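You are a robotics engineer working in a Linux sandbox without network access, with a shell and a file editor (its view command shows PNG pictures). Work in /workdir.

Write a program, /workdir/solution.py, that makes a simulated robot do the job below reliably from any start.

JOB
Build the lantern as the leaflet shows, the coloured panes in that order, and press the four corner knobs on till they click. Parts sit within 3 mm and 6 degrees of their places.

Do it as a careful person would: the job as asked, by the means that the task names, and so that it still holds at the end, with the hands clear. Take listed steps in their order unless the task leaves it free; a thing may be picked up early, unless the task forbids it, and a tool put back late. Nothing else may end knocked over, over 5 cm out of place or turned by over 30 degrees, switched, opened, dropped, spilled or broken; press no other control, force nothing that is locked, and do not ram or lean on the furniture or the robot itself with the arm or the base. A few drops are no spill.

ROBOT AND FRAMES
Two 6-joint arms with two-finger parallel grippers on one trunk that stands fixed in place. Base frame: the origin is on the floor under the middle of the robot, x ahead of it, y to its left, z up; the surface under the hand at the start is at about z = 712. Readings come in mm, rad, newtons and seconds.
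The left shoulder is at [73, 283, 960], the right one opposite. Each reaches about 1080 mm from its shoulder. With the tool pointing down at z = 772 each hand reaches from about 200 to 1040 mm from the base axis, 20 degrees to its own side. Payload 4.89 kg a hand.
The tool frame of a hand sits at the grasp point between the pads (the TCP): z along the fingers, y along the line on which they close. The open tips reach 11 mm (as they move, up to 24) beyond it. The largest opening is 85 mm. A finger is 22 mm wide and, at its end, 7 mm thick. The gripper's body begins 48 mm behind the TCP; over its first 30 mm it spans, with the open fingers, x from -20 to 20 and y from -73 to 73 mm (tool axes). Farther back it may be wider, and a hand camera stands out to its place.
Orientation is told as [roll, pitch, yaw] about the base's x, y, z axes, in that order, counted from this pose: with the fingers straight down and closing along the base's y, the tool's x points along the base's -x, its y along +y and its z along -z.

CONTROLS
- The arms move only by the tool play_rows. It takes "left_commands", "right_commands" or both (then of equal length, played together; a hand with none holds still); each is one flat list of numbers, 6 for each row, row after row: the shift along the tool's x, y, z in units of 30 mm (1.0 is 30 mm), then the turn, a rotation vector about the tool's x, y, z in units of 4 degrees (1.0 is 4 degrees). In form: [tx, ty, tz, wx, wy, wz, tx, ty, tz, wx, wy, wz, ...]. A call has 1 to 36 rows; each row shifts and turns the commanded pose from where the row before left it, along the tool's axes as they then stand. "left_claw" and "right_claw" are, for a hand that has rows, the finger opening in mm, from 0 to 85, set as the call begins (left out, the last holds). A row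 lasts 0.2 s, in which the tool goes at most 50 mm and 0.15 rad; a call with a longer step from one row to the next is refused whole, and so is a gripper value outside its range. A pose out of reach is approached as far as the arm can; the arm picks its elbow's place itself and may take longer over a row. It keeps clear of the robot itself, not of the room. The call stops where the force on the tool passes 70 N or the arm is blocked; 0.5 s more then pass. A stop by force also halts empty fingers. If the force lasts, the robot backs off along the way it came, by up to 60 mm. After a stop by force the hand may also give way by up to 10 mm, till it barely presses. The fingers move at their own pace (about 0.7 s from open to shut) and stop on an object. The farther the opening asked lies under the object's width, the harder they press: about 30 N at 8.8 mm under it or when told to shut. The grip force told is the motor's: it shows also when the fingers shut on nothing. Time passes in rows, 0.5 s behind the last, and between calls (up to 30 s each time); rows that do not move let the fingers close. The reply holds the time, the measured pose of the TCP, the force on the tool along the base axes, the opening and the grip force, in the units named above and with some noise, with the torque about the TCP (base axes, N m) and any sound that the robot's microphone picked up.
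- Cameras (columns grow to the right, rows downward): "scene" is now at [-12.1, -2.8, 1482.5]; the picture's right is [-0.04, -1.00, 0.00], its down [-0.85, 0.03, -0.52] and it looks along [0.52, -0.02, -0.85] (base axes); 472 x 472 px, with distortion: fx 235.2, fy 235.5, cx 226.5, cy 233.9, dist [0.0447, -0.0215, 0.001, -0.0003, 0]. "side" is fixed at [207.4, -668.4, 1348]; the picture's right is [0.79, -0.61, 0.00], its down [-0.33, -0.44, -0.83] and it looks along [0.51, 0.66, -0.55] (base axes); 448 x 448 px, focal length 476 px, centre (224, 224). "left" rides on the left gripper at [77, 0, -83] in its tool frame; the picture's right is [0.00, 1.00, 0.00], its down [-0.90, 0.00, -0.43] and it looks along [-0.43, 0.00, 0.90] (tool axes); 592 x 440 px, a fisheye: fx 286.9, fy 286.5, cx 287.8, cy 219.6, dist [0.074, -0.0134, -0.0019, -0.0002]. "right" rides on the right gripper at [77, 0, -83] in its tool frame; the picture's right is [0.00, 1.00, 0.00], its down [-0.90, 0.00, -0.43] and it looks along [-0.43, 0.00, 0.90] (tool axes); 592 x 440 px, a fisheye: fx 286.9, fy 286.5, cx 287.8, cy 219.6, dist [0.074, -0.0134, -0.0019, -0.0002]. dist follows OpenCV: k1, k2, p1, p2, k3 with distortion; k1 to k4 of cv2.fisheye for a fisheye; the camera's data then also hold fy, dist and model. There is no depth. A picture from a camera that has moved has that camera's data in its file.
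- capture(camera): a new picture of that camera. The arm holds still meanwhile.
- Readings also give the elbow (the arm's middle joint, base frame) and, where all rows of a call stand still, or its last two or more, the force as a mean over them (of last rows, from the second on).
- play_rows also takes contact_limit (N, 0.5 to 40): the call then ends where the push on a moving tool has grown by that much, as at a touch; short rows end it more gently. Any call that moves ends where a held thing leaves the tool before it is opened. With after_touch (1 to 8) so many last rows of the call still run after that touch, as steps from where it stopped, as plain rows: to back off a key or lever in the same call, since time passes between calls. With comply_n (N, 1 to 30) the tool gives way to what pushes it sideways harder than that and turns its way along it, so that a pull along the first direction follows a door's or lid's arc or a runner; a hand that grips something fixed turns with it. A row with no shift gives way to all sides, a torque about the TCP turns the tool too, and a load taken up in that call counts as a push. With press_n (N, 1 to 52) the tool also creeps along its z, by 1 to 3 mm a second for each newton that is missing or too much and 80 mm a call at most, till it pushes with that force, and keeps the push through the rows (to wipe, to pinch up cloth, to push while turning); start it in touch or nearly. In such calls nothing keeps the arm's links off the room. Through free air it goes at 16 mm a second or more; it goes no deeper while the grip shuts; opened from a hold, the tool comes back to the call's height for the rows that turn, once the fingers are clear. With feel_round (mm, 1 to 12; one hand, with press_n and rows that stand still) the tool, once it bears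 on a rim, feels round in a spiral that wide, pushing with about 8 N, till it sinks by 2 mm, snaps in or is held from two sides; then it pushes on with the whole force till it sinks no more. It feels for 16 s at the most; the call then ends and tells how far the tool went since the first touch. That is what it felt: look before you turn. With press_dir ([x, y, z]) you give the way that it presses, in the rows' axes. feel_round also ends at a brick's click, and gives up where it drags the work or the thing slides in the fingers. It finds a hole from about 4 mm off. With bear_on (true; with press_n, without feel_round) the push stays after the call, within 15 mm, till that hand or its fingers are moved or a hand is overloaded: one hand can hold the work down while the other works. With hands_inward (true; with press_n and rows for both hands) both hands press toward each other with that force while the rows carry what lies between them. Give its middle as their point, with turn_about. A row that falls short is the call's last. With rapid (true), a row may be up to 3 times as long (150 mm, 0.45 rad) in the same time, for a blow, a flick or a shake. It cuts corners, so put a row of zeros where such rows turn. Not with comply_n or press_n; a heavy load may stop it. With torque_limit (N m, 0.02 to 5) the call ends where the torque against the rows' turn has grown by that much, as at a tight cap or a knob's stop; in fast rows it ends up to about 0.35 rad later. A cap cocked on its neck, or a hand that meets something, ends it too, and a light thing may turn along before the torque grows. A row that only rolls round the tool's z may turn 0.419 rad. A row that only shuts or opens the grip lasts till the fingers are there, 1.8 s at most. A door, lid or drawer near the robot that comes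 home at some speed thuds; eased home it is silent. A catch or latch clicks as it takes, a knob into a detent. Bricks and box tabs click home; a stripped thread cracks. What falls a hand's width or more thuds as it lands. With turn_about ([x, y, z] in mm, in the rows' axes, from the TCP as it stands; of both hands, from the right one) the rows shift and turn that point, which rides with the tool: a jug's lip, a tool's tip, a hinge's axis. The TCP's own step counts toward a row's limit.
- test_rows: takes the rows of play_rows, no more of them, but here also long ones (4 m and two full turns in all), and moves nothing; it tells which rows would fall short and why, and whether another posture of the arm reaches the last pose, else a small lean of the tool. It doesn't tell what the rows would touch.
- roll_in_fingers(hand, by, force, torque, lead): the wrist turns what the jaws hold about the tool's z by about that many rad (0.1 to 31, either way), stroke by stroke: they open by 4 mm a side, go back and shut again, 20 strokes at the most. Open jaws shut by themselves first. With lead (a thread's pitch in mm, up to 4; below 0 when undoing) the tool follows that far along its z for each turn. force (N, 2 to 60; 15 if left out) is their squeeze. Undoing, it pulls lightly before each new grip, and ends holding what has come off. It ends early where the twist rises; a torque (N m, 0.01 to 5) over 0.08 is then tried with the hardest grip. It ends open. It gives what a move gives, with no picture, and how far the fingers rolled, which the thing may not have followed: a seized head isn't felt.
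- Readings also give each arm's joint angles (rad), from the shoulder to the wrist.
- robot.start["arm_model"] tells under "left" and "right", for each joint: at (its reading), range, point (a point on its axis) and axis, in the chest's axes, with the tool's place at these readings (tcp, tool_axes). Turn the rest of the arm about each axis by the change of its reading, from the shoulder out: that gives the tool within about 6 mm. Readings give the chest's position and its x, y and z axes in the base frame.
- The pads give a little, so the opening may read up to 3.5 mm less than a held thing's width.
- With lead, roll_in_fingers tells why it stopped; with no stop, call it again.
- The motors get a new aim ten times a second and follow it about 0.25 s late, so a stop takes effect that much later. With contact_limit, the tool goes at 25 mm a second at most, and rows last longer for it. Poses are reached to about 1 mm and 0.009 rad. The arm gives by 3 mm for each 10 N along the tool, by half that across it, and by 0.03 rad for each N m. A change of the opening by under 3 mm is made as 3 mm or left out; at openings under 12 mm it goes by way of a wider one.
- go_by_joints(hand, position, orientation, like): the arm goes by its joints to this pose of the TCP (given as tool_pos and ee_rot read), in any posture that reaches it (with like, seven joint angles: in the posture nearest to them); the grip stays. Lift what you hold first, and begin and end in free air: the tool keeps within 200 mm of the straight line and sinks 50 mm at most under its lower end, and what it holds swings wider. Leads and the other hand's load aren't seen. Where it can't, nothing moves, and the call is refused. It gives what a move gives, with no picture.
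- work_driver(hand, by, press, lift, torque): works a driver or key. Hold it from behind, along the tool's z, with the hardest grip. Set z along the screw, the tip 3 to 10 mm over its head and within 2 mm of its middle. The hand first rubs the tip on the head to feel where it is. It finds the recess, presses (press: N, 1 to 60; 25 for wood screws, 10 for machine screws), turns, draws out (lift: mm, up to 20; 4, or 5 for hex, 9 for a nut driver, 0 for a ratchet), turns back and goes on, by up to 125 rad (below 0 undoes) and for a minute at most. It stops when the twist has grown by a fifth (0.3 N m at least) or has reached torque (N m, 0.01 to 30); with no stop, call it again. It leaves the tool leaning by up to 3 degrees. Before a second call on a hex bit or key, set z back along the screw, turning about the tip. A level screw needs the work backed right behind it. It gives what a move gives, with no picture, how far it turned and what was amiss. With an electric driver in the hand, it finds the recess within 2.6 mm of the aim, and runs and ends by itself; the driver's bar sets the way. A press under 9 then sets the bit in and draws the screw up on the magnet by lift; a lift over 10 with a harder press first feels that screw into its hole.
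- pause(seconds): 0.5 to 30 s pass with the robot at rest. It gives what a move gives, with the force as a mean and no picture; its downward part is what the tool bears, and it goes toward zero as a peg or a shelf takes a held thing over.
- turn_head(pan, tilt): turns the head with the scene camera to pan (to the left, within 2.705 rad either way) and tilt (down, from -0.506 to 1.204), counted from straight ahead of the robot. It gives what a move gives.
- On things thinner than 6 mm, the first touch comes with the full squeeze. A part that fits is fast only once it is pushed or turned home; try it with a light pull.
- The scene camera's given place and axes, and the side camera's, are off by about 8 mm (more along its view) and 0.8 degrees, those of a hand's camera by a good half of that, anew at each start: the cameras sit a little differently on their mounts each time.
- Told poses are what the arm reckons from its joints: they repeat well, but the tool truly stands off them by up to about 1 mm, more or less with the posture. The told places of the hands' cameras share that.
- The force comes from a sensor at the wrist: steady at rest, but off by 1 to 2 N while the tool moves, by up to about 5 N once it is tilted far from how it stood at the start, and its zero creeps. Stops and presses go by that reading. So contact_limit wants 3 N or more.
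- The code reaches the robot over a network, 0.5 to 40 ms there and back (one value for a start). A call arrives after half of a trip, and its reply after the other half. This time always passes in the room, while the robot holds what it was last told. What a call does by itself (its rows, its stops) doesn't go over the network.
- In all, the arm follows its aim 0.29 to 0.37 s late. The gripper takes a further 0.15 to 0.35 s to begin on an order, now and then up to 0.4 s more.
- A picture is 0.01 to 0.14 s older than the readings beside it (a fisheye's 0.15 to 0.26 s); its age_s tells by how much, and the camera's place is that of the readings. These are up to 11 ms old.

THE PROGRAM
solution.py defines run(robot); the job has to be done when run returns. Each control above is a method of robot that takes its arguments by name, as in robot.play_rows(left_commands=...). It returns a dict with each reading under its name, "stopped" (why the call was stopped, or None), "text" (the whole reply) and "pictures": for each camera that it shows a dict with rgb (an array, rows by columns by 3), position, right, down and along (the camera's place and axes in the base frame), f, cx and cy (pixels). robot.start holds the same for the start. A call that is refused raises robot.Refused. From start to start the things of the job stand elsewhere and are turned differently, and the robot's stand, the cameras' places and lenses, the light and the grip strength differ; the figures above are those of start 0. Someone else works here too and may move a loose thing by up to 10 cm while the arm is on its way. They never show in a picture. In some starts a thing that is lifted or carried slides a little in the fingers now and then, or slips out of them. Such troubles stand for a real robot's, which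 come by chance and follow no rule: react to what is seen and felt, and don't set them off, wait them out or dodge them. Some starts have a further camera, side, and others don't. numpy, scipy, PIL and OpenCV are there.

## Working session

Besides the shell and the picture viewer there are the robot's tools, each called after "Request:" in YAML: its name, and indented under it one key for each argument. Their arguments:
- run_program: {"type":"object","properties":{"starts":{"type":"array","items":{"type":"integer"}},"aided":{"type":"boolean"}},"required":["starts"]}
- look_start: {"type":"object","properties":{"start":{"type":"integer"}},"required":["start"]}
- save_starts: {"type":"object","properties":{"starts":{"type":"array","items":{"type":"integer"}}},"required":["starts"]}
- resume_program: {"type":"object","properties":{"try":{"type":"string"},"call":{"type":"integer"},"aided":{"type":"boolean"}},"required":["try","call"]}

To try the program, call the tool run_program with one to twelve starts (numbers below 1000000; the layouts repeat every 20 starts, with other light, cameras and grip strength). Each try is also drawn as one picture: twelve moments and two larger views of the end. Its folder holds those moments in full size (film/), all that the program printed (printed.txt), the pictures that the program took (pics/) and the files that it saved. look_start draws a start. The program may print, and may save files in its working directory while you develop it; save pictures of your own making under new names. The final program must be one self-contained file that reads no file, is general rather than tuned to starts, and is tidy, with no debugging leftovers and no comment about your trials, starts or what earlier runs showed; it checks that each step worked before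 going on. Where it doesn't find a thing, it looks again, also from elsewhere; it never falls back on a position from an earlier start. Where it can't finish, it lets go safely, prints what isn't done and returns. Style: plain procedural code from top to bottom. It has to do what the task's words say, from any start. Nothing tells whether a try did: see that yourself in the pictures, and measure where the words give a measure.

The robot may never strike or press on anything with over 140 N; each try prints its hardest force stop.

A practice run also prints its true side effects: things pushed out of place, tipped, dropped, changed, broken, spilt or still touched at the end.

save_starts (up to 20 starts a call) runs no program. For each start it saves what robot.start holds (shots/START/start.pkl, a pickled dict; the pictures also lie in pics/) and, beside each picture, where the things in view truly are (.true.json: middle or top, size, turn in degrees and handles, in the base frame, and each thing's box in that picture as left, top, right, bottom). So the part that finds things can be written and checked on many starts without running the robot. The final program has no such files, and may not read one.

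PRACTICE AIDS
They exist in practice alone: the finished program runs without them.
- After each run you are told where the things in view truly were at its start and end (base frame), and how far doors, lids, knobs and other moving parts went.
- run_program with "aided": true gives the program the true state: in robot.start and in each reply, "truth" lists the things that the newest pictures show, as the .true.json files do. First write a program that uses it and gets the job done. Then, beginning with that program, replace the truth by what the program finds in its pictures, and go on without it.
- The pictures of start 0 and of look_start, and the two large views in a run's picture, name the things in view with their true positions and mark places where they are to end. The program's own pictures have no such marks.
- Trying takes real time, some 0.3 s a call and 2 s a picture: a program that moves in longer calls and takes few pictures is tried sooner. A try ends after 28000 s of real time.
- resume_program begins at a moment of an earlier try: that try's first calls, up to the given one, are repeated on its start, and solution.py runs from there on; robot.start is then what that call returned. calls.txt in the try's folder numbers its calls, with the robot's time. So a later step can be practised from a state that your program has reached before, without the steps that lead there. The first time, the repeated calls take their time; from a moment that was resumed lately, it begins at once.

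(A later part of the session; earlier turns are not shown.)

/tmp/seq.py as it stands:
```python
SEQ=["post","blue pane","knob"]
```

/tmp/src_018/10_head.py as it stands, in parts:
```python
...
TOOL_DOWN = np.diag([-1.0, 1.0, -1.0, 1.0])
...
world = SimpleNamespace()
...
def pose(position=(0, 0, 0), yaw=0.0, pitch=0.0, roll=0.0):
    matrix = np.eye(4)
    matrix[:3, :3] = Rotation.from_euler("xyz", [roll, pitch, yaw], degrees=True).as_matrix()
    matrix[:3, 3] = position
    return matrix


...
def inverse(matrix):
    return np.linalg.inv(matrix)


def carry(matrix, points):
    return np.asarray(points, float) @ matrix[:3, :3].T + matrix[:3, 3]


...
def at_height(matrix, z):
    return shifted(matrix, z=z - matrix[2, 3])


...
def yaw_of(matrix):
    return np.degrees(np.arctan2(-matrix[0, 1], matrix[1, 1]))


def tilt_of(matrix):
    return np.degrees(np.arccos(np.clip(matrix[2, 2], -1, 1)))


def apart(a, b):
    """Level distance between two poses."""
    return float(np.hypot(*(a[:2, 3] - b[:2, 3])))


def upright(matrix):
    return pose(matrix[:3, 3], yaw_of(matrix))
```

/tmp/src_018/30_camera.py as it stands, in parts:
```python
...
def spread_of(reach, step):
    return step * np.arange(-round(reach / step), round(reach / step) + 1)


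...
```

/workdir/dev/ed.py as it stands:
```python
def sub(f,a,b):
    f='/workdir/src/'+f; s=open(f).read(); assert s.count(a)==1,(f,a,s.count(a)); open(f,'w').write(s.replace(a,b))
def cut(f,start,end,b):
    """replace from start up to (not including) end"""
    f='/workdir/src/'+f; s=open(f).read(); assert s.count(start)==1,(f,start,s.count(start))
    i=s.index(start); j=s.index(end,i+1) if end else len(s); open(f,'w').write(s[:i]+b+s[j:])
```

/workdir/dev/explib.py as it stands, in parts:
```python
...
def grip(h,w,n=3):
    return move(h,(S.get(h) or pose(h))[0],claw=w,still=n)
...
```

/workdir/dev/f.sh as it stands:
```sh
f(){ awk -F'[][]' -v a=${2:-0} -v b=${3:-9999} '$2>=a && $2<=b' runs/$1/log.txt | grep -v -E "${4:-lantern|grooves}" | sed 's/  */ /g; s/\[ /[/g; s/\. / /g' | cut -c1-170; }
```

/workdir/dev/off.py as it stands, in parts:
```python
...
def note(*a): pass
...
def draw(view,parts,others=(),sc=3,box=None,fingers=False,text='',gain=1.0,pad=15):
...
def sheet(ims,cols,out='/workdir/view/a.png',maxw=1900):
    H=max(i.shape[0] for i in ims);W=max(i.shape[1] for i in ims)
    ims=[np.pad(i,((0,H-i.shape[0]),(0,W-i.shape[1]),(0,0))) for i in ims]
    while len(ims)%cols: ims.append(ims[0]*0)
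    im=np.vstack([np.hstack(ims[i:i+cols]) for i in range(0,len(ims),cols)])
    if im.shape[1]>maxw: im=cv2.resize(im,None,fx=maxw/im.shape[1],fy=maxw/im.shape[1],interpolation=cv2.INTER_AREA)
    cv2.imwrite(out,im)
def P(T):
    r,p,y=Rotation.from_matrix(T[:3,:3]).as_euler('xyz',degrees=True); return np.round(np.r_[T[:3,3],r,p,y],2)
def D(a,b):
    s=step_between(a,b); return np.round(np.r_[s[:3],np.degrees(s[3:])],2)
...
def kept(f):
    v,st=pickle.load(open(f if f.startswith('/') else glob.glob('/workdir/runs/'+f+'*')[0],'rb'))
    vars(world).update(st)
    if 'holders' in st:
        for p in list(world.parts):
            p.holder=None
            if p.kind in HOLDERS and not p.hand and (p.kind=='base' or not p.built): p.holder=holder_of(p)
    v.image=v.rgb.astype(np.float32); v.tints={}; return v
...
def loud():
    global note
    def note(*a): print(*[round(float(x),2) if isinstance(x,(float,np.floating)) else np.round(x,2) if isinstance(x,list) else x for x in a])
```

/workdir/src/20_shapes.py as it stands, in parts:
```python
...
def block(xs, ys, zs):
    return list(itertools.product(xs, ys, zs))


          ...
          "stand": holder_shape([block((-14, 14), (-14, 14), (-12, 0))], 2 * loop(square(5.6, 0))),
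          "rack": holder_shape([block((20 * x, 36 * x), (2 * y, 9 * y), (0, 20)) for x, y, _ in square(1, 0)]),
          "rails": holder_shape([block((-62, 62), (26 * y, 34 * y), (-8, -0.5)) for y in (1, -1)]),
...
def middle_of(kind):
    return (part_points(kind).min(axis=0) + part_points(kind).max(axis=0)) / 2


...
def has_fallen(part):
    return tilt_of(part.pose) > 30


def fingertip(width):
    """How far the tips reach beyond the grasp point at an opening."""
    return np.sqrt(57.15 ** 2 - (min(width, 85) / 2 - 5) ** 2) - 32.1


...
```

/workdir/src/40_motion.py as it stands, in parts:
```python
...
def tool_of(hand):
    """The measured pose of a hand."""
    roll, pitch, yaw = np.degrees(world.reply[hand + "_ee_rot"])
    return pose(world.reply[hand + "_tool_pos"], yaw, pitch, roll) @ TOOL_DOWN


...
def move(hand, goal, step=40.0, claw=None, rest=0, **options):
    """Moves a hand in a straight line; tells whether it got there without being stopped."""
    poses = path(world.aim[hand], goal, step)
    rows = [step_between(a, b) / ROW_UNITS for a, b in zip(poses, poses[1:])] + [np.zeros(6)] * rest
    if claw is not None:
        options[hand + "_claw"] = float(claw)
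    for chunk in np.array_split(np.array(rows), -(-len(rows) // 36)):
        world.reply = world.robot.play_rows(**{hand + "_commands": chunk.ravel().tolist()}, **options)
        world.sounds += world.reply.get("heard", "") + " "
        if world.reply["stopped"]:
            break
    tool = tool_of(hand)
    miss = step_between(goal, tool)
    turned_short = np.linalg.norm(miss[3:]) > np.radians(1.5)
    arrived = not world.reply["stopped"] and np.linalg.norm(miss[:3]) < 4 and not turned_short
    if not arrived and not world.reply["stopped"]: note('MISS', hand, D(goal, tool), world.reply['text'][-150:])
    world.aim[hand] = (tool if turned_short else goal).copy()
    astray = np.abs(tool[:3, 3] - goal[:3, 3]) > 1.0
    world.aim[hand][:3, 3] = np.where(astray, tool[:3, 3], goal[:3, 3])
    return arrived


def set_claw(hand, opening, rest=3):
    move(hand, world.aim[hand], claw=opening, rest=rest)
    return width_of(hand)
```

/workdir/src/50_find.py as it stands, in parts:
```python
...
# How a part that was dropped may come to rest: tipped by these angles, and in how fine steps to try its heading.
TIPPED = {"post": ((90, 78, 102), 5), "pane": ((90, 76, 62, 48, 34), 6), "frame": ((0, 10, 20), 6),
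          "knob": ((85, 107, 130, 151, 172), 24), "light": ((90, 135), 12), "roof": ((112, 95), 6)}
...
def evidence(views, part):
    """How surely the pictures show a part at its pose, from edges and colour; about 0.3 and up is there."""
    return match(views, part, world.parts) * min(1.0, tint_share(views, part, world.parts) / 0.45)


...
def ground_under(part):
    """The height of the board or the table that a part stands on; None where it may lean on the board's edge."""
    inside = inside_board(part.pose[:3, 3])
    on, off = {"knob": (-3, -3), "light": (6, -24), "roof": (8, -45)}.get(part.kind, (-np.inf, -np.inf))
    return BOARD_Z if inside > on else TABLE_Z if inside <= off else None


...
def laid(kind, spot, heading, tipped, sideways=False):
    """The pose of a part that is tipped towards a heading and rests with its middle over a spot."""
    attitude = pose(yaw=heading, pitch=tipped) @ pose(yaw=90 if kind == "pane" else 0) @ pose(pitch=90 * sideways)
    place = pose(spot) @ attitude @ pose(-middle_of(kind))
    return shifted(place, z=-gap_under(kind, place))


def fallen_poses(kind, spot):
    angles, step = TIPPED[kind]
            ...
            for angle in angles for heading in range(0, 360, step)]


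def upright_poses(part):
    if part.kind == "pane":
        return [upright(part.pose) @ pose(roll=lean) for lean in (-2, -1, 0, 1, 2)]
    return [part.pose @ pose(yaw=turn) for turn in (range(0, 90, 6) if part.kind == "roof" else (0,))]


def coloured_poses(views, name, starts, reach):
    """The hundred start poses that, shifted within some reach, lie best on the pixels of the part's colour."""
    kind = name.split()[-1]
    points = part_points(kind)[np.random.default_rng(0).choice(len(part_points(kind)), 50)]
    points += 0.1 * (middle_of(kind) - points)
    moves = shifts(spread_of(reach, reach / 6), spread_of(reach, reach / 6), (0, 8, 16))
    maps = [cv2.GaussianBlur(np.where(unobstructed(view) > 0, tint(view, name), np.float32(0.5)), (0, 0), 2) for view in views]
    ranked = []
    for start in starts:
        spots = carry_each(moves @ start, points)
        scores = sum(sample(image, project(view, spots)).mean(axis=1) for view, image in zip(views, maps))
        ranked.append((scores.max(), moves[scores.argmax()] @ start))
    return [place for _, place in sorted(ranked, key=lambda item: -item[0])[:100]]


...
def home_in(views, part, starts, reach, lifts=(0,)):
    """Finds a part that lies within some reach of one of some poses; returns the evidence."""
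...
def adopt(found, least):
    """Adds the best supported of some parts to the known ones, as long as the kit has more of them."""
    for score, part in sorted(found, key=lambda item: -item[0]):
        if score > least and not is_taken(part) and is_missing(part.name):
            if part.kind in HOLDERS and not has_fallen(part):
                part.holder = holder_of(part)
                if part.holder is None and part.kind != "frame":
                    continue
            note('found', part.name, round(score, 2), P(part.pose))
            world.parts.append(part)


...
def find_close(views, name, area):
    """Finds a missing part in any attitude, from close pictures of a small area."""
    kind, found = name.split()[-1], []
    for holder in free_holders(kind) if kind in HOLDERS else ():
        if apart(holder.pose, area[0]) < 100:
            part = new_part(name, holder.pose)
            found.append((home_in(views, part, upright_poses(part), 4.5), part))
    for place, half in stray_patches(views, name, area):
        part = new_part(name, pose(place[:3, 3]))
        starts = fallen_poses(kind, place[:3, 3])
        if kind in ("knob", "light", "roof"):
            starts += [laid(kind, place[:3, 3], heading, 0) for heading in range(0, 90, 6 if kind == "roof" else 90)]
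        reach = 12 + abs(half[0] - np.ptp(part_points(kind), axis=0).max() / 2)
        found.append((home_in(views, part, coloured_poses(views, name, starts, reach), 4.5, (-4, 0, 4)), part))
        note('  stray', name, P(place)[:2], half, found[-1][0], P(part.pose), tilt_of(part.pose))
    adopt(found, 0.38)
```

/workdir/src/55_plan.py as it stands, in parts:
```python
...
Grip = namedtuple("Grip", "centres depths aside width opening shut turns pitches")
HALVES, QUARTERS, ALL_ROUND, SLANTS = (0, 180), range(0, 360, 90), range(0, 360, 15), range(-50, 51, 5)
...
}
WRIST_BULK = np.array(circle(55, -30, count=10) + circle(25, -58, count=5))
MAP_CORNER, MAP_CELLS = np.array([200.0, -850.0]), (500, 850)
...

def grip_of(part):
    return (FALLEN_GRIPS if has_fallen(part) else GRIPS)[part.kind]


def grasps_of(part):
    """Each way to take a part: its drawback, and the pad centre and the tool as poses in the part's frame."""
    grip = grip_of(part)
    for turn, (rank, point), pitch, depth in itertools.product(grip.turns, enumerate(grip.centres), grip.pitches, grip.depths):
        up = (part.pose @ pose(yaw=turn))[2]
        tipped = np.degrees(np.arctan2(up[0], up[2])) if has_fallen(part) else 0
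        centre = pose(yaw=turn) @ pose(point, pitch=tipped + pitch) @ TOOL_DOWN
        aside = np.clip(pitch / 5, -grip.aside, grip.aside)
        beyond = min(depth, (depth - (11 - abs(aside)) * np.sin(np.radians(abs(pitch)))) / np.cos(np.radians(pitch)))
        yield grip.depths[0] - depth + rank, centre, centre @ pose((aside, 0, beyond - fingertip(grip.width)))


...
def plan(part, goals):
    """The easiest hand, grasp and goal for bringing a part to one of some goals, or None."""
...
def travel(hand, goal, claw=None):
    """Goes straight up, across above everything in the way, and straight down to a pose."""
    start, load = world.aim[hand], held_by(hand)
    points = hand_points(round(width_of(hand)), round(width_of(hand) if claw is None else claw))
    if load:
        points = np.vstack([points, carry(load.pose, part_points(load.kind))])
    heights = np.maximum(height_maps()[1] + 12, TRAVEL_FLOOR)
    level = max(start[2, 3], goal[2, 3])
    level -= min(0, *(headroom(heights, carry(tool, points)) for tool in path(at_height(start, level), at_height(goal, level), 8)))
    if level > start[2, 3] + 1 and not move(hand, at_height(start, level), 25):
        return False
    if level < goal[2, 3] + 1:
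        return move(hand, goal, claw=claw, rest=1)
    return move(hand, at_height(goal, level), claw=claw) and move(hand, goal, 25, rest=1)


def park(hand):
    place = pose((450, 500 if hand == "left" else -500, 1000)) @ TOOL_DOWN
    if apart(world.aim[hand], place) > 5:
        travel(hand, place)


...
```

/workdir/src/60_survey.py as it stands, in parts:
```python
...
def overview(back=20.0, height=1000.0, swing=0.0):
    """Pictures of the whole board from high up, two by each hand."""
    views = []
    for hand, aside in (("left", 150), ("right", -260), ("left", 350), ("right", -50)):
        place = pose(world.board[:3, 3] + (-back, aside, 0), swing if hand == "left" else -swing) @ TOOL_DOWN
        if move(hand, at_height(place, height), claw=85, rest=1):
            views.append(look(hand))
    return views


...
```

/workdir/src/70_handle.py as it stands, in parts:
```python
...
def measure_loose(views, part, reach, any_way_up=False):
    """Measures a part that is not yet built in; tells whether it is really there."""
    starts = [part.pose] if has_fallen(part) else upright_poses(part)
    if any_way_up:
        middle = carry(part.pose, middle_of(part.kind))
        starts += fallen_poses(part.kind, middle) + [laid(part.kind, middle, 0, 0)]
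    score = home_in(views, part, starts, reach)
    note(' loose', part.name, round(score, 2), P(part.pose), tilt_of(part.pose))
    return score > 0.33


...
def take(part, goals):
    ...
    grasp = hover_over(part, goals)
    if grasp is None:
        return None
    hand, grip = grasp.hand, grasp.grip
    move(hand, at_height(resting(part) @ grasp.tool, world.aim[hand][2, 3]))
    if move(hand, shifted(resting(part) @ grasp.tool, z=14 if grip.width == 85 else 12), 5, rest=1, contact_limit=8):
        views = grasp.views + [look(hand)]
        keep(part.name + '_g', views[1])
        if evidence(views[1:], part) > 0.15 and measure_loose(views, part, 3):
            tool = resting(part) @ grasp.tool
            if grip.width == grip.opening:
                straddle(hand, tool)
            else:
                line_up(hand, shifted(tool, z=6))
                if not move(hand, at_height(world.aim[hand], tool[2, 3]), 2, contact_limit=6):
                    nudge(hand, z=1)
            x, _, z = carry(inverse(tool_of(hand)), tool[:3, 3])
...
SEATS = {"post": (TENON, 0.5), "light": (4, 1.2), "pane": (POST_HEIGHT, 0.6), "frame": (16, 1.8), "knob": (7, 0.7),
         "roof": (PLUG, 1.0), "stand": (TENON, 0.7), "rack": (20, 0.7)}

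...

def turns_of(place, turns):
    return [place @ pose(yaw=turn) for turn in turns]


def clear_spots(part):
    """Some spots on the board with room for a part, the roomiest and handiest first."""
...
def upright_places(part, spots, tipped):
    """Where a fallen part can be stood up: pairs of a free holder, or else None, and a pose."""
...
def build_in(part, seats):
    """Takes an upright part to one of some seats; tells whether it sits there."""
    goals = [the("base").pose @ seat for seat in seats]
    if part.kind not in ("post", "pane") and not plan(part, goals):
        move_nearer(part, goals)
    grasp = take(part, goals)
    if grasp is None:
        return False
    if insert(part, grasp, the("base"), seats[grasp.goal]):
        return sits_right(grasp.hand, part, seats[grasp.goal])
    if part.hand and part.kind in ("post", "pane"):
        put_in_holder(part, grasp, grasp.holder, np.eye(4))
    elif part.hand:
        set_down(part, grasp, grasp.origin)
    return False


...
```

```bash
cd /workdir && cat > /tmp/e.py <<'E'
exec(open('/workdir/dev/ed.py').read())
sub('20_shapes.py','(2 * y, 9 * y), (0, 20))','(2 * y, 9 * y), (0, 18))')
sub('70_handle.py','"rack": (20, 0.7)','"rack": (18, 0.7)')
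sub('40_motion.py',"""    if not arrived and not world.reply["stopped"]: note('MISS', hand, D(goal, tool), world.reply['text'][-150:])
""","")
sub('40_motion.py','''def set_claw(''','''def go(hand, goal, step=40.0, **options):
    """Moves through free air, and makes up for what a fast move falls short."""
    arrived = move(hand, goal, step, **options) or (not world.reply["stopped"] and move(hand, goal, 10, rest=2))
    if not arrived: note('MISS', hand, D(goal, tool_of(hand)), world.reply['stopped'])
    return arrived


def set_claw(''')
sub('55_plan.py','and not move(hand, at_height(start, level), 25)','and not go(hand, at_height(start, level), 25)')
sub('55_plan.py','return move(hand, goal, claw=claw, rest=1)','return go(hand, goal, claw=claw, rest=1)')
sub('55_plan.py','return move(hand, at_height(goal, level), claw=claw) and move(hand, goal, 25, rest=1)','return go(hand, at_height(goal, level), claw=claw) and go(hand, goal, 25, rest=1)')
sub('55_plan.py','if apart(world.aim[hand], place) > 5:','if apart(world.aim[hand], place) > 10:')
sub('60_survey.py','if move(hand, at_height(place, height), claw=85, rest=1):','if go(hand, at_height(place, height), claw=85, rest=1):')
# free standing parts
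sub('50_find.py','"pane": ((90, 76, 62, 48, 34), 6)','"pane": ((90, 76, 62, 48, 34, 17), 6)')
sub('50_find.py','''    on, off = {"knob": (-3, -3), "light": (6, -24), "roof": (8, -45)}.get(part.kind, (-np.inf, -np.inf))''','''    on, off = {"light": (6, -24), "roof": (8, -45)}.get(part.kind, (-3, -3))''')
sub('50_find.py','''def upright_poses(part):''','''def standing_poses(kind, spot):
    headings = {"post": range(0, 90, 10), "pane": range(0, 180, 6), "roof": range(0, 90, 6)}.get(kind, (0,))
    return [laid(kind, spot, heading, 0, sideways) for sideways in {False, kind == "pane"} for heading in headings]


def upright_poses(part):''')
cut('50_find.py','        starts = fallen_poses(kind, place[:3, 3])','        reach = 12','''        starts = fallen_poses(kind, place[:3, 3]) + standing_poses(kind, place[:3, 3])
''')
sub('50_find.py','if part.holder is None and part.kind != "frame":','if part.holder is None and part.kind != "frame" and score < 0.45:')
sub('70_handle.py','fallen_poses(part.kind, middle) + [laid(part.kind, middle, 0, 0)]','fallen_poses(part.kind, middle) + standing_poses(part.kind, middle)')
sub('70_handle.py','''    if part.hand and part.kind in ("post", "pane"):''','''    if part.hand and grasp.holder and part.kind != "frame":''')
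sub('70_handle.py','''        if evidence(views[1:], part) > 0.15 and measure_loose(views, part, 3):''','''        if (evidence(views[1:], part) > 0.15 and measure_loose(views, part, 3)) or has_fallen(part):''')
# a pane on its side edge
sub('55_plan.py','''WRIST_BULK =''','''SIDEWAYS_PANE = Grip(block((-30, 30), (0,), (76, 14)), (18,), 0, 3.0, 24, 0, HALVES, SLANTS)
WRIST_BULK =''')
sub('55_plan.py','''def grip_of(part):
''','''def grip_of(part):
    if part.kind == "pane" and abs(part.pose[2, 0]) > 0.8:
        return SIDEWAYS_PANE
''')
sub('55_plan.py','''        yield grip.depths[0] - depth + rank, centre, centre @ pose((aside, 0, beyond - fingertip(grip.width)))''','''        if (part.pose @ centre)[2, 3] > carry(part.pose, middle_of(part.kind))[2] - 12:
            yield grip.depths[0] - depth + rank, centre, centre @ pose((aside, 0, beyond - fingertip(grip.width)))''')
E
python3 /tmp/e.py; ls runs/019_start1/ | grep -E "_i[012]" | head -40; . dev/f.sh; f 019_start1 195 500 | head -50; cat dev/o15.py
```

```text
k055_post_i0.pkl
k055_post_i1.pkl
k055_post_i2.pkl
k073_post_i0.pkl
k073_post_i1.pkl
k073_post_i2.pkl
k080_post_i0.pkl
k080_post_i1.pkl
k080_post_i2.pkl
k089_post_i0.pkl
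k089_post_i1.pkl
k089_post_i2.pkl
k108_post_i0.pkl
k108_post_i1.pkl
k108_post_i2.pkl
k120_post_i0.pkl
k120_post_i1.pkl
k120_post_i2.pkl
k130_post_i0.pkl
k130_post_i1.pkl
k130_post_i2.pkl
k151_post_i0.pkl
k151_post_i1.pkl
k151_post_i2.pkl
k158_post_i0.pkl
k158_post_i1.pkl
k158_post_i2.pkl
k165_post_i0.pkl
k165_post_i1.pkl
k165_post_i2.pkl
k183_post_i0.pkl
k183_post_i1.pkl
k183_post_i2.pkl
k189_post_i0.pkl
k189_post_i1.pkl
k189_post_i2.pkl
k195_post_i0.pkl
k195_post_i1.pkl
k195_post_i2.pkl
k217_blue_pane_i0.pkl
[195] stray post [793.4 -533.9] [79.67 77.32] 0.09 [765.9 -486.5 736.9 174.3 79.7 73.8] 100.25
[195] stray post [869.1 -432 ] [32 17.] 0.12 [841.3 -345.3 750.2 -168.7 78 116.2] 101.77
[195] stray post [686.4 -655.6] [18.08 8.43] 0.04 [681.5 -643.7 732.7 -10.9 77.2 -101.1] 77.4
[195] RESULT missing post
[195] MARK d0 t 393.6 cpu 112
[195] take blue pane right 2.5 [760.7 -356.1 796.8 0 0 89.8] -> [760.7 -356.1 896.8 0 0 89.8]
[198] loose blue pane 0.69 [759.9 -357.3 718 -1.7 1.1 90.1] 2.02
[201] loose blue pane 0.69 [759.8 -354.7 717.7 -1.6 -0.4 90 ] 1.65
[205] gripped 2.8 33.5 [0.77 0.61 -0.61] -0.57 0.21
[209] !! None {'heard': 'thud'}
[209] DROPPED blue pane 72.7 [745.4 -341.2 818.7 -0.1 -12.2 90.2]
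[217] stray blue pane [772.3 -261.7] [40 32.] 0.19 [787.5 -270.2 731 34.1 -0.2 -102 ] 34.07
[220] MISS left [-3.79 2.18 4.7 -0.69 0 -0.23] 316, -2.618]
[235] stray blue pane [748 -254.6] [46 8.] 0.31 [770.5 -212.3 769.2 88.8 56 -7.1] 89.34
[235] stray blue pane [764.3 -291.1] [16.6 8.98] 0.39 [782.8 -215.5 759 91.7 56.2 -10 ] 90.93
[235] found blue pane 0.39 [782.8 -215.5 759 91.7 56.2 -10 ]
[235] EST [773.91 -259.57 758.31] 90.93
[235] TRUE blue pane [745.0, -254.0, 760.0] -17.0 90
[235] NOWAY blue pane [782.8 -215.5 759 91.7 56.2 -10 ]
[242] stray blue pane [747.2 -258.8] [47.57 15.07] 0.28 [791.5 -264.6 719.5 34.1 1.3 -101.4] 34.12
[245] MISS left [-3.49 0.98 4.1 -0.69 0 -0.17] 316, -2.618]
[261] stray blue pane [747.8 -259.9] [49.94 17.01] 0.36 [793.2 -265.8 722.5 33.2 0.6 -101.4] 33.23
[263] MISS right [-3.1 -3.1 0.1 -0.4 0.12 -0.4 ] 491, -2.443]
[264] MISS left [-5.35 -0.51 3.4 -0.35 -0.51 -0.52] of: [4.189, -1.745]
[279] stray blue pane [762 -255.5] [46 21.] 0.35 [795.5 -254.9 722.4 33.8 1.4 -89.3] 33.82
[285] stray blue pane [748 -253.6] [47 7.] 0.27 [771.1 -215.4 769.8 90.1 56.2 -5.6] 90.07
[287] MISS right [-2.9 -3.9 0.9 -0.51 0.29 -0.4 ] chest position: [0.0, 0.0, 959.9]
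[288] MISS left [-3.49 1.88 4.8 -0.69 0.12 -0.57] 316, -2.618]
[303] stray blue pane [751 -258.1] [47.14 15.14] 0.25 [770.7 -213.7 752.5 90.1 54.5 -11.7] 90.06
[306] MISS left [-1.84 3.09 3.8 -0.4 0.4 -0.31] hest position: [0.1, -0.1, 959.9]
[321] stray blue pane [747.5 -260 ] [49.94 16.73] 0.35 [793.5 -266.2 722.3 33.5 0.7 -101.6] 33.49
[321] RESULT missing blue pane
[321] MARK d1 t 683.6 cpu 188
[321] take knob left 0.7 [705.8 159.8 744.7 0 0 -0.1] -> [705.8 159.8 844.7 0 0 -0.1]
[323] MISS right [-3.8 -2.3 1.4 -0.69 0.29 -0.69] 491, -2.443]
[324] MISS left [-2.88 3.43 3.1 -0.63 -0.11 -0.49] of: [3.142, -2.793]
[324] SKIP knob
[324] MARK d2 t 700.1 cpu 189
exec(open('/workdir/dev/off.py').read()); loud()
ims=[]
v=kept('018_start13/k156'); p=parts_named('post')[-1]; world.parts=[q for q in world.parts if q is not p and q is not p.holder]
t=time.time(); find_close([v],'post',(pose(p.pose[:3,3]),np.array([130,130]))); print(time.time()-t)
p=world.parts[-1]; ims.append(draw(v,[p],world.parts,sc=3))
v0=kept('018_start0/k421'); v=kept('018_start0/k424'); p=parts_named('knob')[-1]; q=p.pose
t=time.time(); measure_loose([v0],p,8,True); print(time.time()-t); ims.append(draw(v0,[p],sc=6)); measure_loose([v0,v],p,3); ims.append(draw(v,[p],sc=6))
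t=time.time(); sp=clear_spots(p); print(np.array(sp),time.time()-t)
sheet(ims,3)
for f in sorted(glob.glob('/workdir/runs/018_*/k*knob_h.pkl')):
    v=kept(f); p=min([q for q in parts_named('knob') if not q.built],key=lambda q:apart(q.pose,v.tool)); print(f[14:34],end=' '); measure_loose([v],p,8,True)
```

```bash
cd /workdir && ls runs/019_start1/ | grep -E "pane_i0"; cat > dev/o16.py <<'E'
exec(open('/workdir/dev/off.py').read()); loud()
ims=[]
for k,name,spot in (('k055_post','post',(834.8,303.8,728)),('k130_post','post',(852,279,728)),('k217_blue_pane','blue pane',(745,-341,728)),('k235_blue_pane','blue pane',(748,-254,728)),('k242_blue_pane','blue pane',(748,-254,728))):
    vs=[kept(f[14:-4]) for f in sorted(glob.glob(f'/workdir/runs/019_start1/{k}_i*'))]
    n=len(world.parts); t=time.time(); find_close(vs,name,(pose(spot),np.array([130,130]))); print(k,round(time.time()-t),len(world.parts)-n)
    if len(world.parts)>n:
        p=world.parts[-1]; ims+= [draw(v,[p],world.parts,sc=2) for v in vs]
        if has_fallen(p):
            g=plan(p,[g for _,g in upright_places(p,[],0)]); print(g and (g.cost,g.hand,P(p.pose@g.tool@TOOL_DOWN),P(g.centre)))
sheet(ims,6)
E
python3 dev/o16.py
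```

```text
k217_blue_pane_i0.pkl
k235_blue_pane_i0.pkl
k242_blue_pane_i0.pkl
k261_blue_pane_i0.pkl
k279_blue_pane_i0.pkl
k285_blue_pane_i0.pkl
k303_blue_pane_i0.pkl
k321_blue_pane_i0.pkl
  stray post [848.69 306.3 ] [22.33 15.3 ] 0.59 [834.45 304.4  729.62  -0.05   0.34  -1.11] 0.35
  stray post [867.08 368.91] [23.94 13.35] 0.25 [842.04 315.16 725.44  -0.5   -1.14  -1.69] 1.25
  stray post [867.07 203.47] [25.38  9.26] 0.4 [819.86 210.39 729.66   0.11  -0.37  32.38] 0.38
found post 0.59 [834.45 304.4  729.62  -0.05   0.34  -1.11]
k055_post 17 1
  stray post [870.63 251.98] [93.42 31.75] 0.44 [838.67 303.02 728.8   -0.01   0.    30.26] 0.01
  stray post [790.07 353.08] [38.04 16.42] 0.23 [821.74 314.16 733.74   1.4    0.01  56.27] 1.4
k130_post 12 0
  stray blue pane [ 772. -257.] [45. 32.] 0.47 [ 764.12 -212.26  760.03 -160.15   89.07   97.61] 90.87
found blue pane 0.47 [ 764.12 -212.26  760.03 -160.15   89.07   97.61]
k217_blue_pane 7 1
(np.float64(27.36289736645646), 'right', array([ 746.53, -294.26,  796.28,   -0.45,   45.  , -102.56]), array([-30.  ,   0.  ,  76.  , 180.  ,  45.87, 180.  ]))
  stray blue pane [ 747. -255.] [46.  8.] 0.74 [ 745.02 -299.44  759.93  -73.87   89.8    16.61] 89.94
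  stray blue pane [ 768.01 -288.92] [15.42 10.13] 0.74 [ 745.02 -299.44  759.99  -74.58   89.81   15.91] 89.95
found blue pane 0.74 [ 745.02 -299.44  759.99  -74.58   89.81   15.91]
k235_blue_pane 13 1
(np.float64(27.444094051262283), 'right', array([ 744.85, -292.88,  797.42,   -0.26,  -45.  ,   90.67]), array([-30.  ,   0.  ,  14.  ,   0.  ,  45.05,   0.  ]))
  stray blue pane [ 749.08 -258.38] [47.48 15.32] 0.72 [ 744.84 -299.7   760.5  -121.18   89.82  -30.81] 90.09
found blue pane 0.72 [ 744.84 -299.7   760.5  -121.18   89.82  -30.81]
k242_blue_pane 7 1
(np.float64(27.38517048225527), 'right', array([ 744.7 , -293.07,  797.89,   -0.22,  -45.  ,   90.53]), array([-30.  ,   0.  ,  14.  ,   0.  ,  44.91,   0.  ]))
```

```bash
cd /workdir && cat > /tmp/e.py <<'E'
exec(open('/workdir/dev/ed.py').read())
sub('50_find.py','''        found.append((home_in(views, part, coloured_poses(views, name, starts, reach), 4.5, (-4, 0, 4)), part))
''','''        home_in(views, part, coloured_poses(views, name, starts, reach), 4.5, (-4, 0, 4))
        middle = pose(carry(part.pose, middle_of(kind)))
        starts = [place @ inverse(middle) @ part.pose for place in turns_of(middle, spread_of(45, 3))]
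        found.append((home_in(views, part, starts, 13), part))
''')
sub('50_find.py','score < 0.45:','score < 0.5:')
sub('70_handle.py','''def turns_of(place, turns):
    return [place @ pose(yaw=turn) for turn in turns]


''','')
sub('10_head.py','''def upright(matrix):
    return pose(matrix[:3, 3], yaw_of(matrix))
''','''def upright(matrix):
    return pose(matrix[:3, 3], yaw_of(matrix))


def turns_of(matrix, turns):
    return [matrix @ pose(yaw=turn) for turn in turns]
''')
E
python3 /tmp/e.py; python3 dev/o16.py 2>&1 | cut -c1-150
```

```text
  stray post [848.69 306.3 ] [22.33 15.3 ] 0.59 [834.45 304.38 729.63  -0.06   0.34  -1.2 ] 0.35
  stray post [867.08 368.91] [23.94 13.35] 0.52 [834.44 304.29 727.9    0.03   0.15  -2.52] 0.15
  stray post [867.07 203.47] [25.38  9.26] 0.0 [825.26 211.16 730.     0.01  -0.01   8.25] 0.01
found post 0.59 [834.45 304.38 729.63  -0.06   0.34  -1.2 ]
k055_post 23 1
  stray post [870.63 251.98] [93.42 31.75] 0.6 [834.57 304.38 730.11  -0.02   0.27   0.08] 0.27
  stray post [790.07 353.08] [38.04 16.42] 0.56 [834.57 304.5  731.31   0.13   0.45   0.7 ] 0.46
found post 0.6 [834.57 304.38 730.11  -0.02   0.27   0.08]
k130_post 15 1
  stray blue pane [ 772. -257.] [45. 32.] 0.73 [ 744.12 -209.13  760.41  164.24   89.96   74.77] 90.04
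found blue pane 0.73 [ 744.12 -209.13  760.41  164.24   89.96   74.77]
k217_blue_pane 8 1
(np.float64(26.832283934858232), 'right', array([ 744.88, -292.56,  797.78,    0.02,   45.  ,  -89.46]), array([-30.  ,   0.  ,  76.  , 180.  ,  45.04
  stray blue pane [ 747. -255.] [46.  8.] 0.74 [ 745.02 -299.44  759.92  -72.59   89.8    17.89] 89.94
  stray blue pane [ 768.01 -288.92] [15.42 10.13] 0.74 [ 745.02 -299.44  759.93  -73.89   89.8    16.59] 89.94
found blue pane 0.74 [ 745.02 -299.44  759.93  -73.89   89.8    16.59]
k235_blue_pane 17 1
(np.float64(27.446379741277475), 'right', array([ 744.84, -292.88,  797.36,   -0.27,  -45.  ,   90.67]), array([-30.  ,   0.  ,  14.  ,   0.  ,  45.06
  stray blue pane [ 749.08 -258.38] [47.48 15.32] 0.72 [ 744.84 -299.7   760.47 -123.91   89.8   -33.53] 90.11
found blue pane 0.72 [ 744.84 -299.7   760.47 -123.91   89.8   -33.53]
k242_blue_pane 9 1
(np.float64(27.378578517094265), 'right', array([ 744.69, -293.06,  797.86,   -0.23,  -45.  ,   90.55]), array([-30.  ,   0.  ,  14.  ,   0.  ,  44.89
```

```bash
cd /workdir && cat > /tmp/e.py <<'E'
exec(open('/workdir/dev/ed.py').read())
sub('50_find.py','score < 0.5:','score < 0.46:')
sub('20_shapes.py','''    return tilt_of(part.pose) > 30''','''    return tilt_of(part.pose) > 30 and part.kind != "frame"''')
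sub('50_find.py','"frame": ((0, 10, 20), 6)','"frame": ((0, 10, 20, 35, 50), 6)')
cut('50_find.py','def upright_poses(part):','def coloured_poses','''def similar_poses(part):
    """The attitudes that a part may have where only its place and heading are well known."""
    if part.kind == "pane" and tilt_of(part.pose) < 6:
        return [upright(part.pose) @ pose(roll=lean) for lean in (-2, -1, 0, 1, 2)]
    return turns_of(part.pose, range(0, 90, 6) if part.kind == "roof" else (0,))


''')
sub('70_handle.py','starts = [part.pose] if has_fallen(part) else upright_poses(part)','starts = similar_poses(part)')
E
python3 /tmp/e.py; sed -i 's/upright_poses/similar_poses/g' src/*.py; echo 'SEQ=["post","knob","light","green pane","roof","frame"]' > /tmp/seq.py; dev/build.sh dev/hook.py dev/droptest.py /tmp/seq.py
```

```text
1826 solution.py
```

Request:
run_program:
  starts: [2,5,7,12,13,16]
  aided: true

```text
start 2: the program ran to its end; ended at 863 s after 447 calls; force stops 12, the hardest at 113 N; side effects: none; picture: runs/020_start2/film.png
truly, at the start (base frame, mm): grooved lantern post middle [775.0, 180.0, 778.0], turned -90.0 degrees; grooved lantern post middle [775.0, 110.0, 778.0], turned -90.0 degrees; grooved lantern post middle [700.0, 180.0, 778.0], turned 0.0 degrees; grooved lantern post middle [700.0, 110.0, 778.0], turned 0.0 degrees; red resin pane middle [779.0, -455.0, 763.0], turned -90.0 degrees; yellow resin pane middle [709.0, -320.0, 763.0], turned -90.0 degrees; green resin pane middle [779.0, -320.0, 763.0], turned -90.0 degrees; blue resin pane middle [709.0, -455.0, 763.0], turned -90.0 degrees; battery tea light middle [600.0, 208.0, 736.0], turned 41.0 degrees; lantern top frame middle [590.0, -320.0, 730.0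], turned -90.0 degrees; copper lantern roof middle [569.0, -471.0, 744.0], turned -172.0 degrees; corner knob middle [657.0, 15.0, 728.0], turned 179.0 degrees; corner knob middle [533.0, 206.0, 728.0], turned -37.0 degrees; corner knob middle [700.0, -22.0, 728.0], turned 68.0 degrees; corner knob middle [628.0, 105.0, 728.0], turned 46.0 degrees; lantern base middle [705.0, -150.0, 726.0], turned -90.0 degrees
truly, at the end (base frame, mm): grooved lantern post middle [775.0, 180.0, 778.0], turned -90.0 degrees; grooved lantern post middle [775.0, 110.0, 778.0], turned -90.0 degrees; grooved lantern post middle [700.0, 180.0, 778.0], turned 0.0 degrees; grooved lantern post middle [700.0, 110.0, 778.0], turned -179.0 degrees; red resin pane middle [778.0, -456.0, 763.0], turned -90.0 degrees; yellow resin pane middle [708.0, -320.0, 763.0], turned -90.0 degrees; green resin pane middle [756.0, -386.0, 759.0], turned 62.0 degrees; blue resin pane middle [711.0, -455.0, 763.0], turned -90.0 degrees; battery tea light middle [591.0, 131.0, 737.0], turned -32.0 degrees; lantern top frame middle [612.0, -327.0, 730.0], turned -90.0 degrees; copper lantern roof middle [569.0, -488.0, 744.0], turned -157.0 degrees; corner knob middle [657.0, 15.0, 728.0], turned 179.0 degrees; corner knob middle [553.0, 76.0, 728.0], turned -45.0 degrees; corner knob middle [700.0, -22.0, 728.0], turned 68.0 degrees; corner knob middle [628.0, 104.0, 728.0], turned 48.0 degrees; lantern project board middle [665.0, -150.0, 724.0], turned -90.0 degrees
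truly, parts that move: left desk unit top drawer slides from 0 (shut) to 313 (open) mm: 0 at the start, 0 to 0 on the way, 0 at the end; middle desk unit top drawer slides from 0 (shut) to 313 (open) mm: 0 at the start, 0 to 0 on the way, 0 at the end

start 5: the program ran to its end; ended at 826 s after 425 calls; force stops 0; side effects: none; picture: runs/020_start5/film.png
truly, at the start (base frame, mm): grooved lantern post middle [775.0, 130.0, 778.0], turned -90.0 degrees; grooved lantern post middle [775.0, 60.0, 778.0], turned -90.0 degrees; grooved lantern post middle [700.0, 130.0, 778.0], turned 0.0 degrees; grooved lantern post middle [700.0, 60.0, 778.0], turned 0.0 degrees; red resin pane middle [779.0, -505.0, 763.0], turned -90.0 degrees; yellow resin pane middle [709.0, -370.0, 763.0], turned -90.0 degrees; green resin pane middle [779.0, -370.0, 763.0], turned -90.0 degrees; blue resin pane middle [709.0, -505.0, 763.0], turned -90.0 degrees; battery tea light middle [614.0, -45.0, 736.0], turned 59.0 degrees; lantern top frame middle [590.0, -370.0, 730.0], turned -90.0 degrees; copper lantern roof middle [510.0, -220.0, 742.0], turned 33.0 degrees; corner knob middle [658.0, 167.0, 728.0], turned 70.0 degrees; corner knob middle [511.0, 129.0, 722.0], turned -44.0 degrees; corner knob middle [615.0, -174.0, 728.0], turned -77.0 degrees; corner knob middle [743.0, -57.0, 728.0], turned 38.0 degrees; lantern base middle [705.0, -200.0, 726.0], turned -90.0 degrees
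truly, at the end (base frame, mm): grooved lantern post middle [775.0, 130.0, 778.0], turned -90.0 degrees; grooved lantern post middle [775.0, 60.0, 778.0], turned -90.0 degrees; grooved lantern post middle [700.0, 129.0, 778.0], turned -91.0 degrees; grooved lantern post middle [700.0, 60.0, 778.0], turned 0.0 degrees; red resin pane middle [780.0, -505.0, 763.0], turned -90.0 degrees; yellow resin pane middle [710.0, -370.0, 763.0], turned -90.0 degrees; green resin pane middle [811.0, -273.0, 754.0], turned -28.0 degrees; blue resin pane middle [710.0, -505.0, 763.0], turned -90.0 degrees; battery tea light middle [621.0, -27.0, 736.0], turned 61.0 degrees; lantern top frame middle [592.0, -352.0, 730.0], turned -93.0 degrees; copper lantern roof middle [500.0, -222.0, 741.0], turned 25.0 degrees; corner knob middle [511.0, 129.0, 722.0], turned -44.0 degrees; corner knob middle [615.0, -174.0, 728.0], turned -77.0 degrees; corner knob middle [551.0, -100.0, 728.0], turned 162.0 degrees; lantern project board middle [665.0, -200.0, 724.0], turned -90.0 degrees; lantern base middle [705.0, -200.0, 726.0], turned -90.0 degrees
truly, parts that move: left desk unit top drawer slides from 0 (shut) to 313 (open) mm: 0 at the start, 0 to 0 on the way, 0 at the end; middle desk unit top drawer slides from 0 (shut) to 313 (open) mm: 0 at the start, 0 to 0 on the way, 0 at the end
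solution.py:1817: UserWarning: Gimbal lock detected. Setting third angle to zero since it is not possible to uniquely determine all angles.
  if not right_up(part): look_again(part)

start 7: the program ran to its end; ended at 662 s after 352 calls; force stops 0; side effects: none; picture: runs/020_start7/film.png
truly, at the start (base frame, mm): grooved lantern post middle [725.0, 230.0, 778.0], turned -90.0 degrees; grooved lantern post middle [725.0, 160.0, 778.0], turned -90.0 degrees; grooved lantern post middle [650.0, 230.0, 778.0], turned 0.0 degrees; grooved lantern post middle [650.0, 160.0, 778.0], turned 0.0 degrees; red resin pane middle [729.0, -405.0, 763.0], turned -90.0 degrees; yellow resin pane middle [659.0, -270.0, 763.0], turned -90.0 degrees; green resin pane middle [729.0, -270.0, 763.0], turned -90.0 degrees; blue resin pane middle [659.0, -405.0, 763.0], turned -90.0 degrees; battery tea light middle [648.0, 288.0, 734.0], turned 128.0 degrees; lantern top frame middle [540.0, -270.0, 730.0], turned -90.0 degrees; copper lantern roof middle [585.0, -456.0, 744.0], turned -83.0 degrees; corner knob middle [720.0, 111.0, 728.0], turned 151.0 degrees; corner knob middle [578.0, 190.0, 728.0], turned 161.0 degrees; corner knob middle [684.0, 227.0, 728.0], turned 98.0 degrees; corner knob middle [723.0, 274.0, 728.0], turned 159.0 degrees; felt pen middle [963.0, 186.0, 1010.0], turned -100.0 degrees
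truly, at the end (base frame, mm): grooved lantern post middle [735.0, 214.0, 780.0], turned -92.0 degrees; grooved lantern post middle [725.0, 159.0, 778.0], turned -90.0 degrees; grooved lantern post middle [650.0, 229.0, 778.0], turned 0.0 degrees; grooved lantern post middle [650.0, 158.0, 778.0], turned 90.0 degrees; red resin pane middle [728.0, -406.0, 763.0], turned -90.0 degrees; yellow resin pane middle [658.0, -271.0, 763.0], turned -90.0 degrees; green resin pane middle [740.0, -276.0, 763.0], turned -90.0 degrees; blue resin pane middle [658.0, -406.0, 763.0], turned -90.0 degrees; battery tea light middle [610.0, 346.0, 730.0], turned 83.0 degrees; lantern top frame middle [509.0, -258.0, 729.0], turned -91.0 degrees; copper lantern roof middle [581.0, -489.0, 743.0], turned -78.0 degrees; corner knob middle [720.0, 110.0, 728.0], turned 151.0 degrees; corner knob middle [578.0, 189.0, 728.0], turned 161.0 degrees; corner knob middle [684.0, 226.0, 728.0], turned 98.0 degrees; corner knob middle [693.0, 246.0, 727.0], turned 130.0 degrees; lantern project board middle [615.0, -101.0, 724.0], turned -90.0 degrees
truly, parts that move: left desk unit second drawer slides from 0 (shut) to 313 (open) mm: 0 at the start, 0 to 0 on the way, 0 at the end; middle desk unit top drawer slides from 0 (shut) to 313 (open) mm: 0 at the start, 0 to 0 on the way, 0 at the end

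start 12: the program ran to its end; ended at 903 s after 420 calls; force stops 0; side effects: none; picture: runs/020_start12/film.png
truly, at the start (base frame, mm): grooved lantern post middle [725.0, 230.0, 778.0], turned -90.0 degrees; grooved lantern post middle [725.0, 160.0, 778.0], turned -90.0 degrees; grooved lantern post middle [650.0, 230.0, 778.0], turned 0.0 degrees; grooved lantern post middle [650.0, 160.0, 778.0], turned 0.0 degrees; red resin pane middle [729.0, -405.0, 763.0], turned -90.0 degrees; yellow resin pane middle [659.0, -270.0, 763.0], turned -90.0 degrees; green resin pane middle [729.0, -270.0, 763.0], turned -90.0 degrees; blue resin pane middle [659.0, -405.0, 763.0], turned -90.0 degrees; battery tea light middle [633.0, 26.0, 736.0], turned 76.0 degrees; lantern top frame middle [540.0, -270.0, 730.0], turned -90.0 degrees; copper lantern roof middle [519.0, -118.0, 744.0], turned -142.0 degrees; corner knob middle [521.0, 71.0, 728.0], turned -62.0 degrees; corner knob middle [463.0, -45.0, 722.0], turned 98.0 degrees; corner knob middle [598.0, 182.0, 728.0], turned -105.0 degrees; corner knob middle [504.0, 32.0, 728.0], turned 69.0 degrees; lantern project board middle [615.0, -100.0, 724.0], turned -90.0 degrees
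truly, at the end (base frame, mm): grooved lantern post middle [831.0, 226.0, 721.0], turned -91.0 degrees; grooved lantern post middle [725.0, 158.0, 778.0], turned -90.0 degrees; grooved lantern post middle [650.0, 228.0, 778.0], turned 0.0 degrees; grooved lantern post middle [650.0, 158.0, 778.0], turned 0.0 degrees; red resin pane middle [729.0, -407.0, 763.0], turned -90.0 degrees; yellow resin pane middle [657.0, -272.0, 763.0], turned -90.0 degrees; green resin pane middle [712.0, -281.0, 734.0], turned -92.0 degrees; blue resin pane middle [659.0, -407.0, 763.0], turned -90.0 degrees; battery tea light middle [638.0, 34.0, 736.0], turned 75.0 degrees; lantern top frame middle [548.0, -265.0, 730.0], turned -90.0 degrees; copper lantern roof middle [460.0, -126.0, 735.0], turned -3.0 degrees; corner knob middle [521.0, 70.0, 728.0], turned -62.0 degrees; corner knob middle [463.0, -45.0, 722.0], turned 98.0 degrees; corner knob middle [598.0, 180.0, 728.0], turned -105.0 degrees; corner knob middle [554.0, 56.0, 727.0], turned 119.0 degrees; lantern project board middle [615.0, -102.0, 724.0], turned -90.0 degrees
truly, parts that move: left desk unit top drawer slides from 0 (shut) to 313 (open) mm: 0 at the start, 0 to 0 on the way, 0 at the end; middle desk unit top drawer slides from 0 (shut) to 313 (open) mm: 0 at the start, 0 to 0 on the way, 0 at the end

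start 13: the program ran to its end; ended at 770 s after 401 calls; force stops 0; side effects: none; picture: runs/020_start13/film.png
truly, at the start (base frame, mm): grooved lantern post middle [825.0, 180.0, 778.0], turned -90.0 degrees; grooved lantern post middle [825.0, 110.0, 778.0], turned -90.0 degrees; grooved lantern post middle [750.0, 180.0, 778.0], turned 0.0 degrees; grooved lantern post middle [750.0, 110.0, 778.0], turned 0.0 degrees; red resin pane middle [829.0, -455.0, 763.0], turned -90.0 degrees; yellow resin pane middle [759.0, -320.0, 763.0], turned -90.0 degrees; green resin pane middle [829.0, -320.0, 763.0], turned -90.0 degrees; blue resin pane middle [759.0, -455.0, 763.0], turned -90.0 degrees; battery tea light middle [747.0, 228.0, 736.0], turned -144.0 degrees; lantern top frame middle [640.0, -320.0, 730.0], turned -90.0 degrees; copper lantern roof middle [561.0, -509.0, 742.0], turned -106.0 degrees; corner knob middle [677.0, 243.0, 722.0], turned 106.0 degrees; corner knob middle [843.0, 239.0, 722.0], turned 23.0 degrees; corner knob middle [657.0, -179.0, 728.0], turned 103.0 degrees; corner knob middle [829.0, -38.0, 728.0], turned 66.0 degrees; lantern project board middle [715.0, -150.0, 724.0], turned -90.0 degrees
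truly, at the end (base frame, mm): grooved lantern post middle [759.0, 218.0, 740.0], turned -97.0 degrees; grooved lantern post middle [825.0, 110.0, 778.0], turned -90.0 degrees; grooved lantern post middle [825.0, 179.0, 778.0], turned -90.0 degrees; grooved lantern post middle [750.0, 110.0, 778.0], turned 0.0 degrees; red resin pane middle [828.0, -455.0, 763.0], turned -90.0 degrees; yellow resin pane middle [759.0, -320.0, 763.0], turned -90.0 degrees; green resin pane middle [830.0, -319.0, 763.0], turned -90.0 degrees; blue resin pane middle [758.0, -455.0, 763.0], turned -90.0 degrees; battery tea light middle [748.0, 250.0, 733.0], turned -174.0 degrees; lantern top frame middle [652.0, -341.0, 730.0], turned -90.0 degrees; copper lantern roof middle [555.0, -463.0, 742.0], turned -101.0 degrees; corner knob middle [674.0, 240.0, 722.0], turned 107.0 degrees; corner knob middle [843.0, 239.0, 722.0], turned 23.0 degrees; corner knob middle [657.0, -179.0, 728.0], turned 103.0 degrees; corner knob middle [824.0, -50.0, 728.0], turned 59.0 degrees; lantern project board middle [715.0, -150.0, 724.0], turned -90.0 degrees
truly, parts that move: left desk unit top drawer slides from 0 (shut) to 313 (open) mm: 0 at the start, 0 to 0 on the way, 0 at the end; left socket flap turns from 0 (shut) to 95 (open) degrees: -0 at the start, -0 to -0 on the way, -0 at the end; middle desk unit top drawer slides from 0 (shut) to 313 (open) mm: 0 at the start, 0 to 0 on the way, 0 at the end

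start 16: the program ran to its end; ended at 627 s after 289 calls; force stops 0; side effects: none; picture: runs/020_start16/film.png
truly, at the start (base frame, mm): grooved lantern post middle [725.0, 180.0, 778.0], turned -90.0 degrees; grooved lantern post middle [725.0, 110.0, 778.0], turned -90.0 degrees; grooved lantern post middle [650.0, 180.0, 778.0], turned 0.0 degrees; grooved lantern post middle [650.0, 110.0, 778.0], turned 0.0 degrees; red resin pane middle [729.0, -455.0, 763.0], turned -90.0 degrees; yellow resin pane middle [659.0, -320.0, 763.0], turned -90.0 degrees; green resin pane middle [729.0, -320.0, 763.0], turned -90.0 degrees; blue resin pane middle [659.0, -455.0, 763.0], turned -90.0 degrees; battery tea light middle [541.0, 246.0, 733.0], turned -178.0 degrees; lantern top frame middle [540.0, -320.0, 730.0], turned -90.0 degrees; copper lantern roof middle [493.0, -186.0, 744.0], turned -91.0 degrees; corner knob middle [665.0, 72.0, 728.0], turned -77.0 degrees; corner knob middle [561.0, -141.0, 728.0], turned 155.0 degrees; corner knob middle [615.0, 203.0, 728.0], turned -162.0 degrees; corner knob middle [648.0, 32.0, 728.0], turned -71.0 degrees; felt pen middle [963.0, 136.0, 1010.0], turned -100.0 degrees
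truly, at the end (base frame, mm): grooved lantern post middle [737.0, 180.0, 779.0], turned -90.0 degrees; grooved lantern post middle [725.0, 110.0, 778.0], turned -90.0 degrees; grooved lantern post middle [649.0, 181.0, 778.0], turned -90.0 degrees; grooved lantern post middle [650.0, 110.0, 778.0], turned 0.0 degrees; red resin pane middle [729.0, -455.0, 763.0], turned -90.0 degrees; yellow resin pane middle [659.0, -320.0, 763.0], turned -90.0 degrees; green resin pane middle [730.0, -289.0, 763.0], turned -90.0 degrees; blue resin pane middle [659.0, -455.0, 763.0], turned -90.0 degrees; battery tea light middle [579.0, 262.0, 730.0], turned -177.0 degrees; lantern top frame middle [514.0, -317.0, 730.0], turned -90.0 degrees; copper lantern roof middle [469.0, -209.0, 743.0], turned -86.0 degrees; corner knob middle [665.0, 72.0, 728.0], turned -77.0 degrees; corner knob middle [519.0, -144.0, 727.0], turned -99.0 degrees; corner knob middle [615.0, 203.0, 728.0], turned -162.0 degrees; corner knob middle [648.0, 32.0, 728.0], turned -71.0 degrees; lantern project board middle [615.0, -150.0, 724.0], turned -90.0 degrees
truly, parts that move: left desk unit top drawer slides from 0 (shut) to 313 (open) mm: 0 at the start, 0 to 0 on the way, 0 at the end; middle desk unit top drawer slides from 0 (shut) to 313 (open) mm: 0 at the start, 0 to 0 on the way, 0 at the end
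solution.py:1817: UserWarning: Gimbal lock detected. Setting third angle to zero since it is not possible to uniquely determine all angles.
  if not right_up(part): look_again(part)
```

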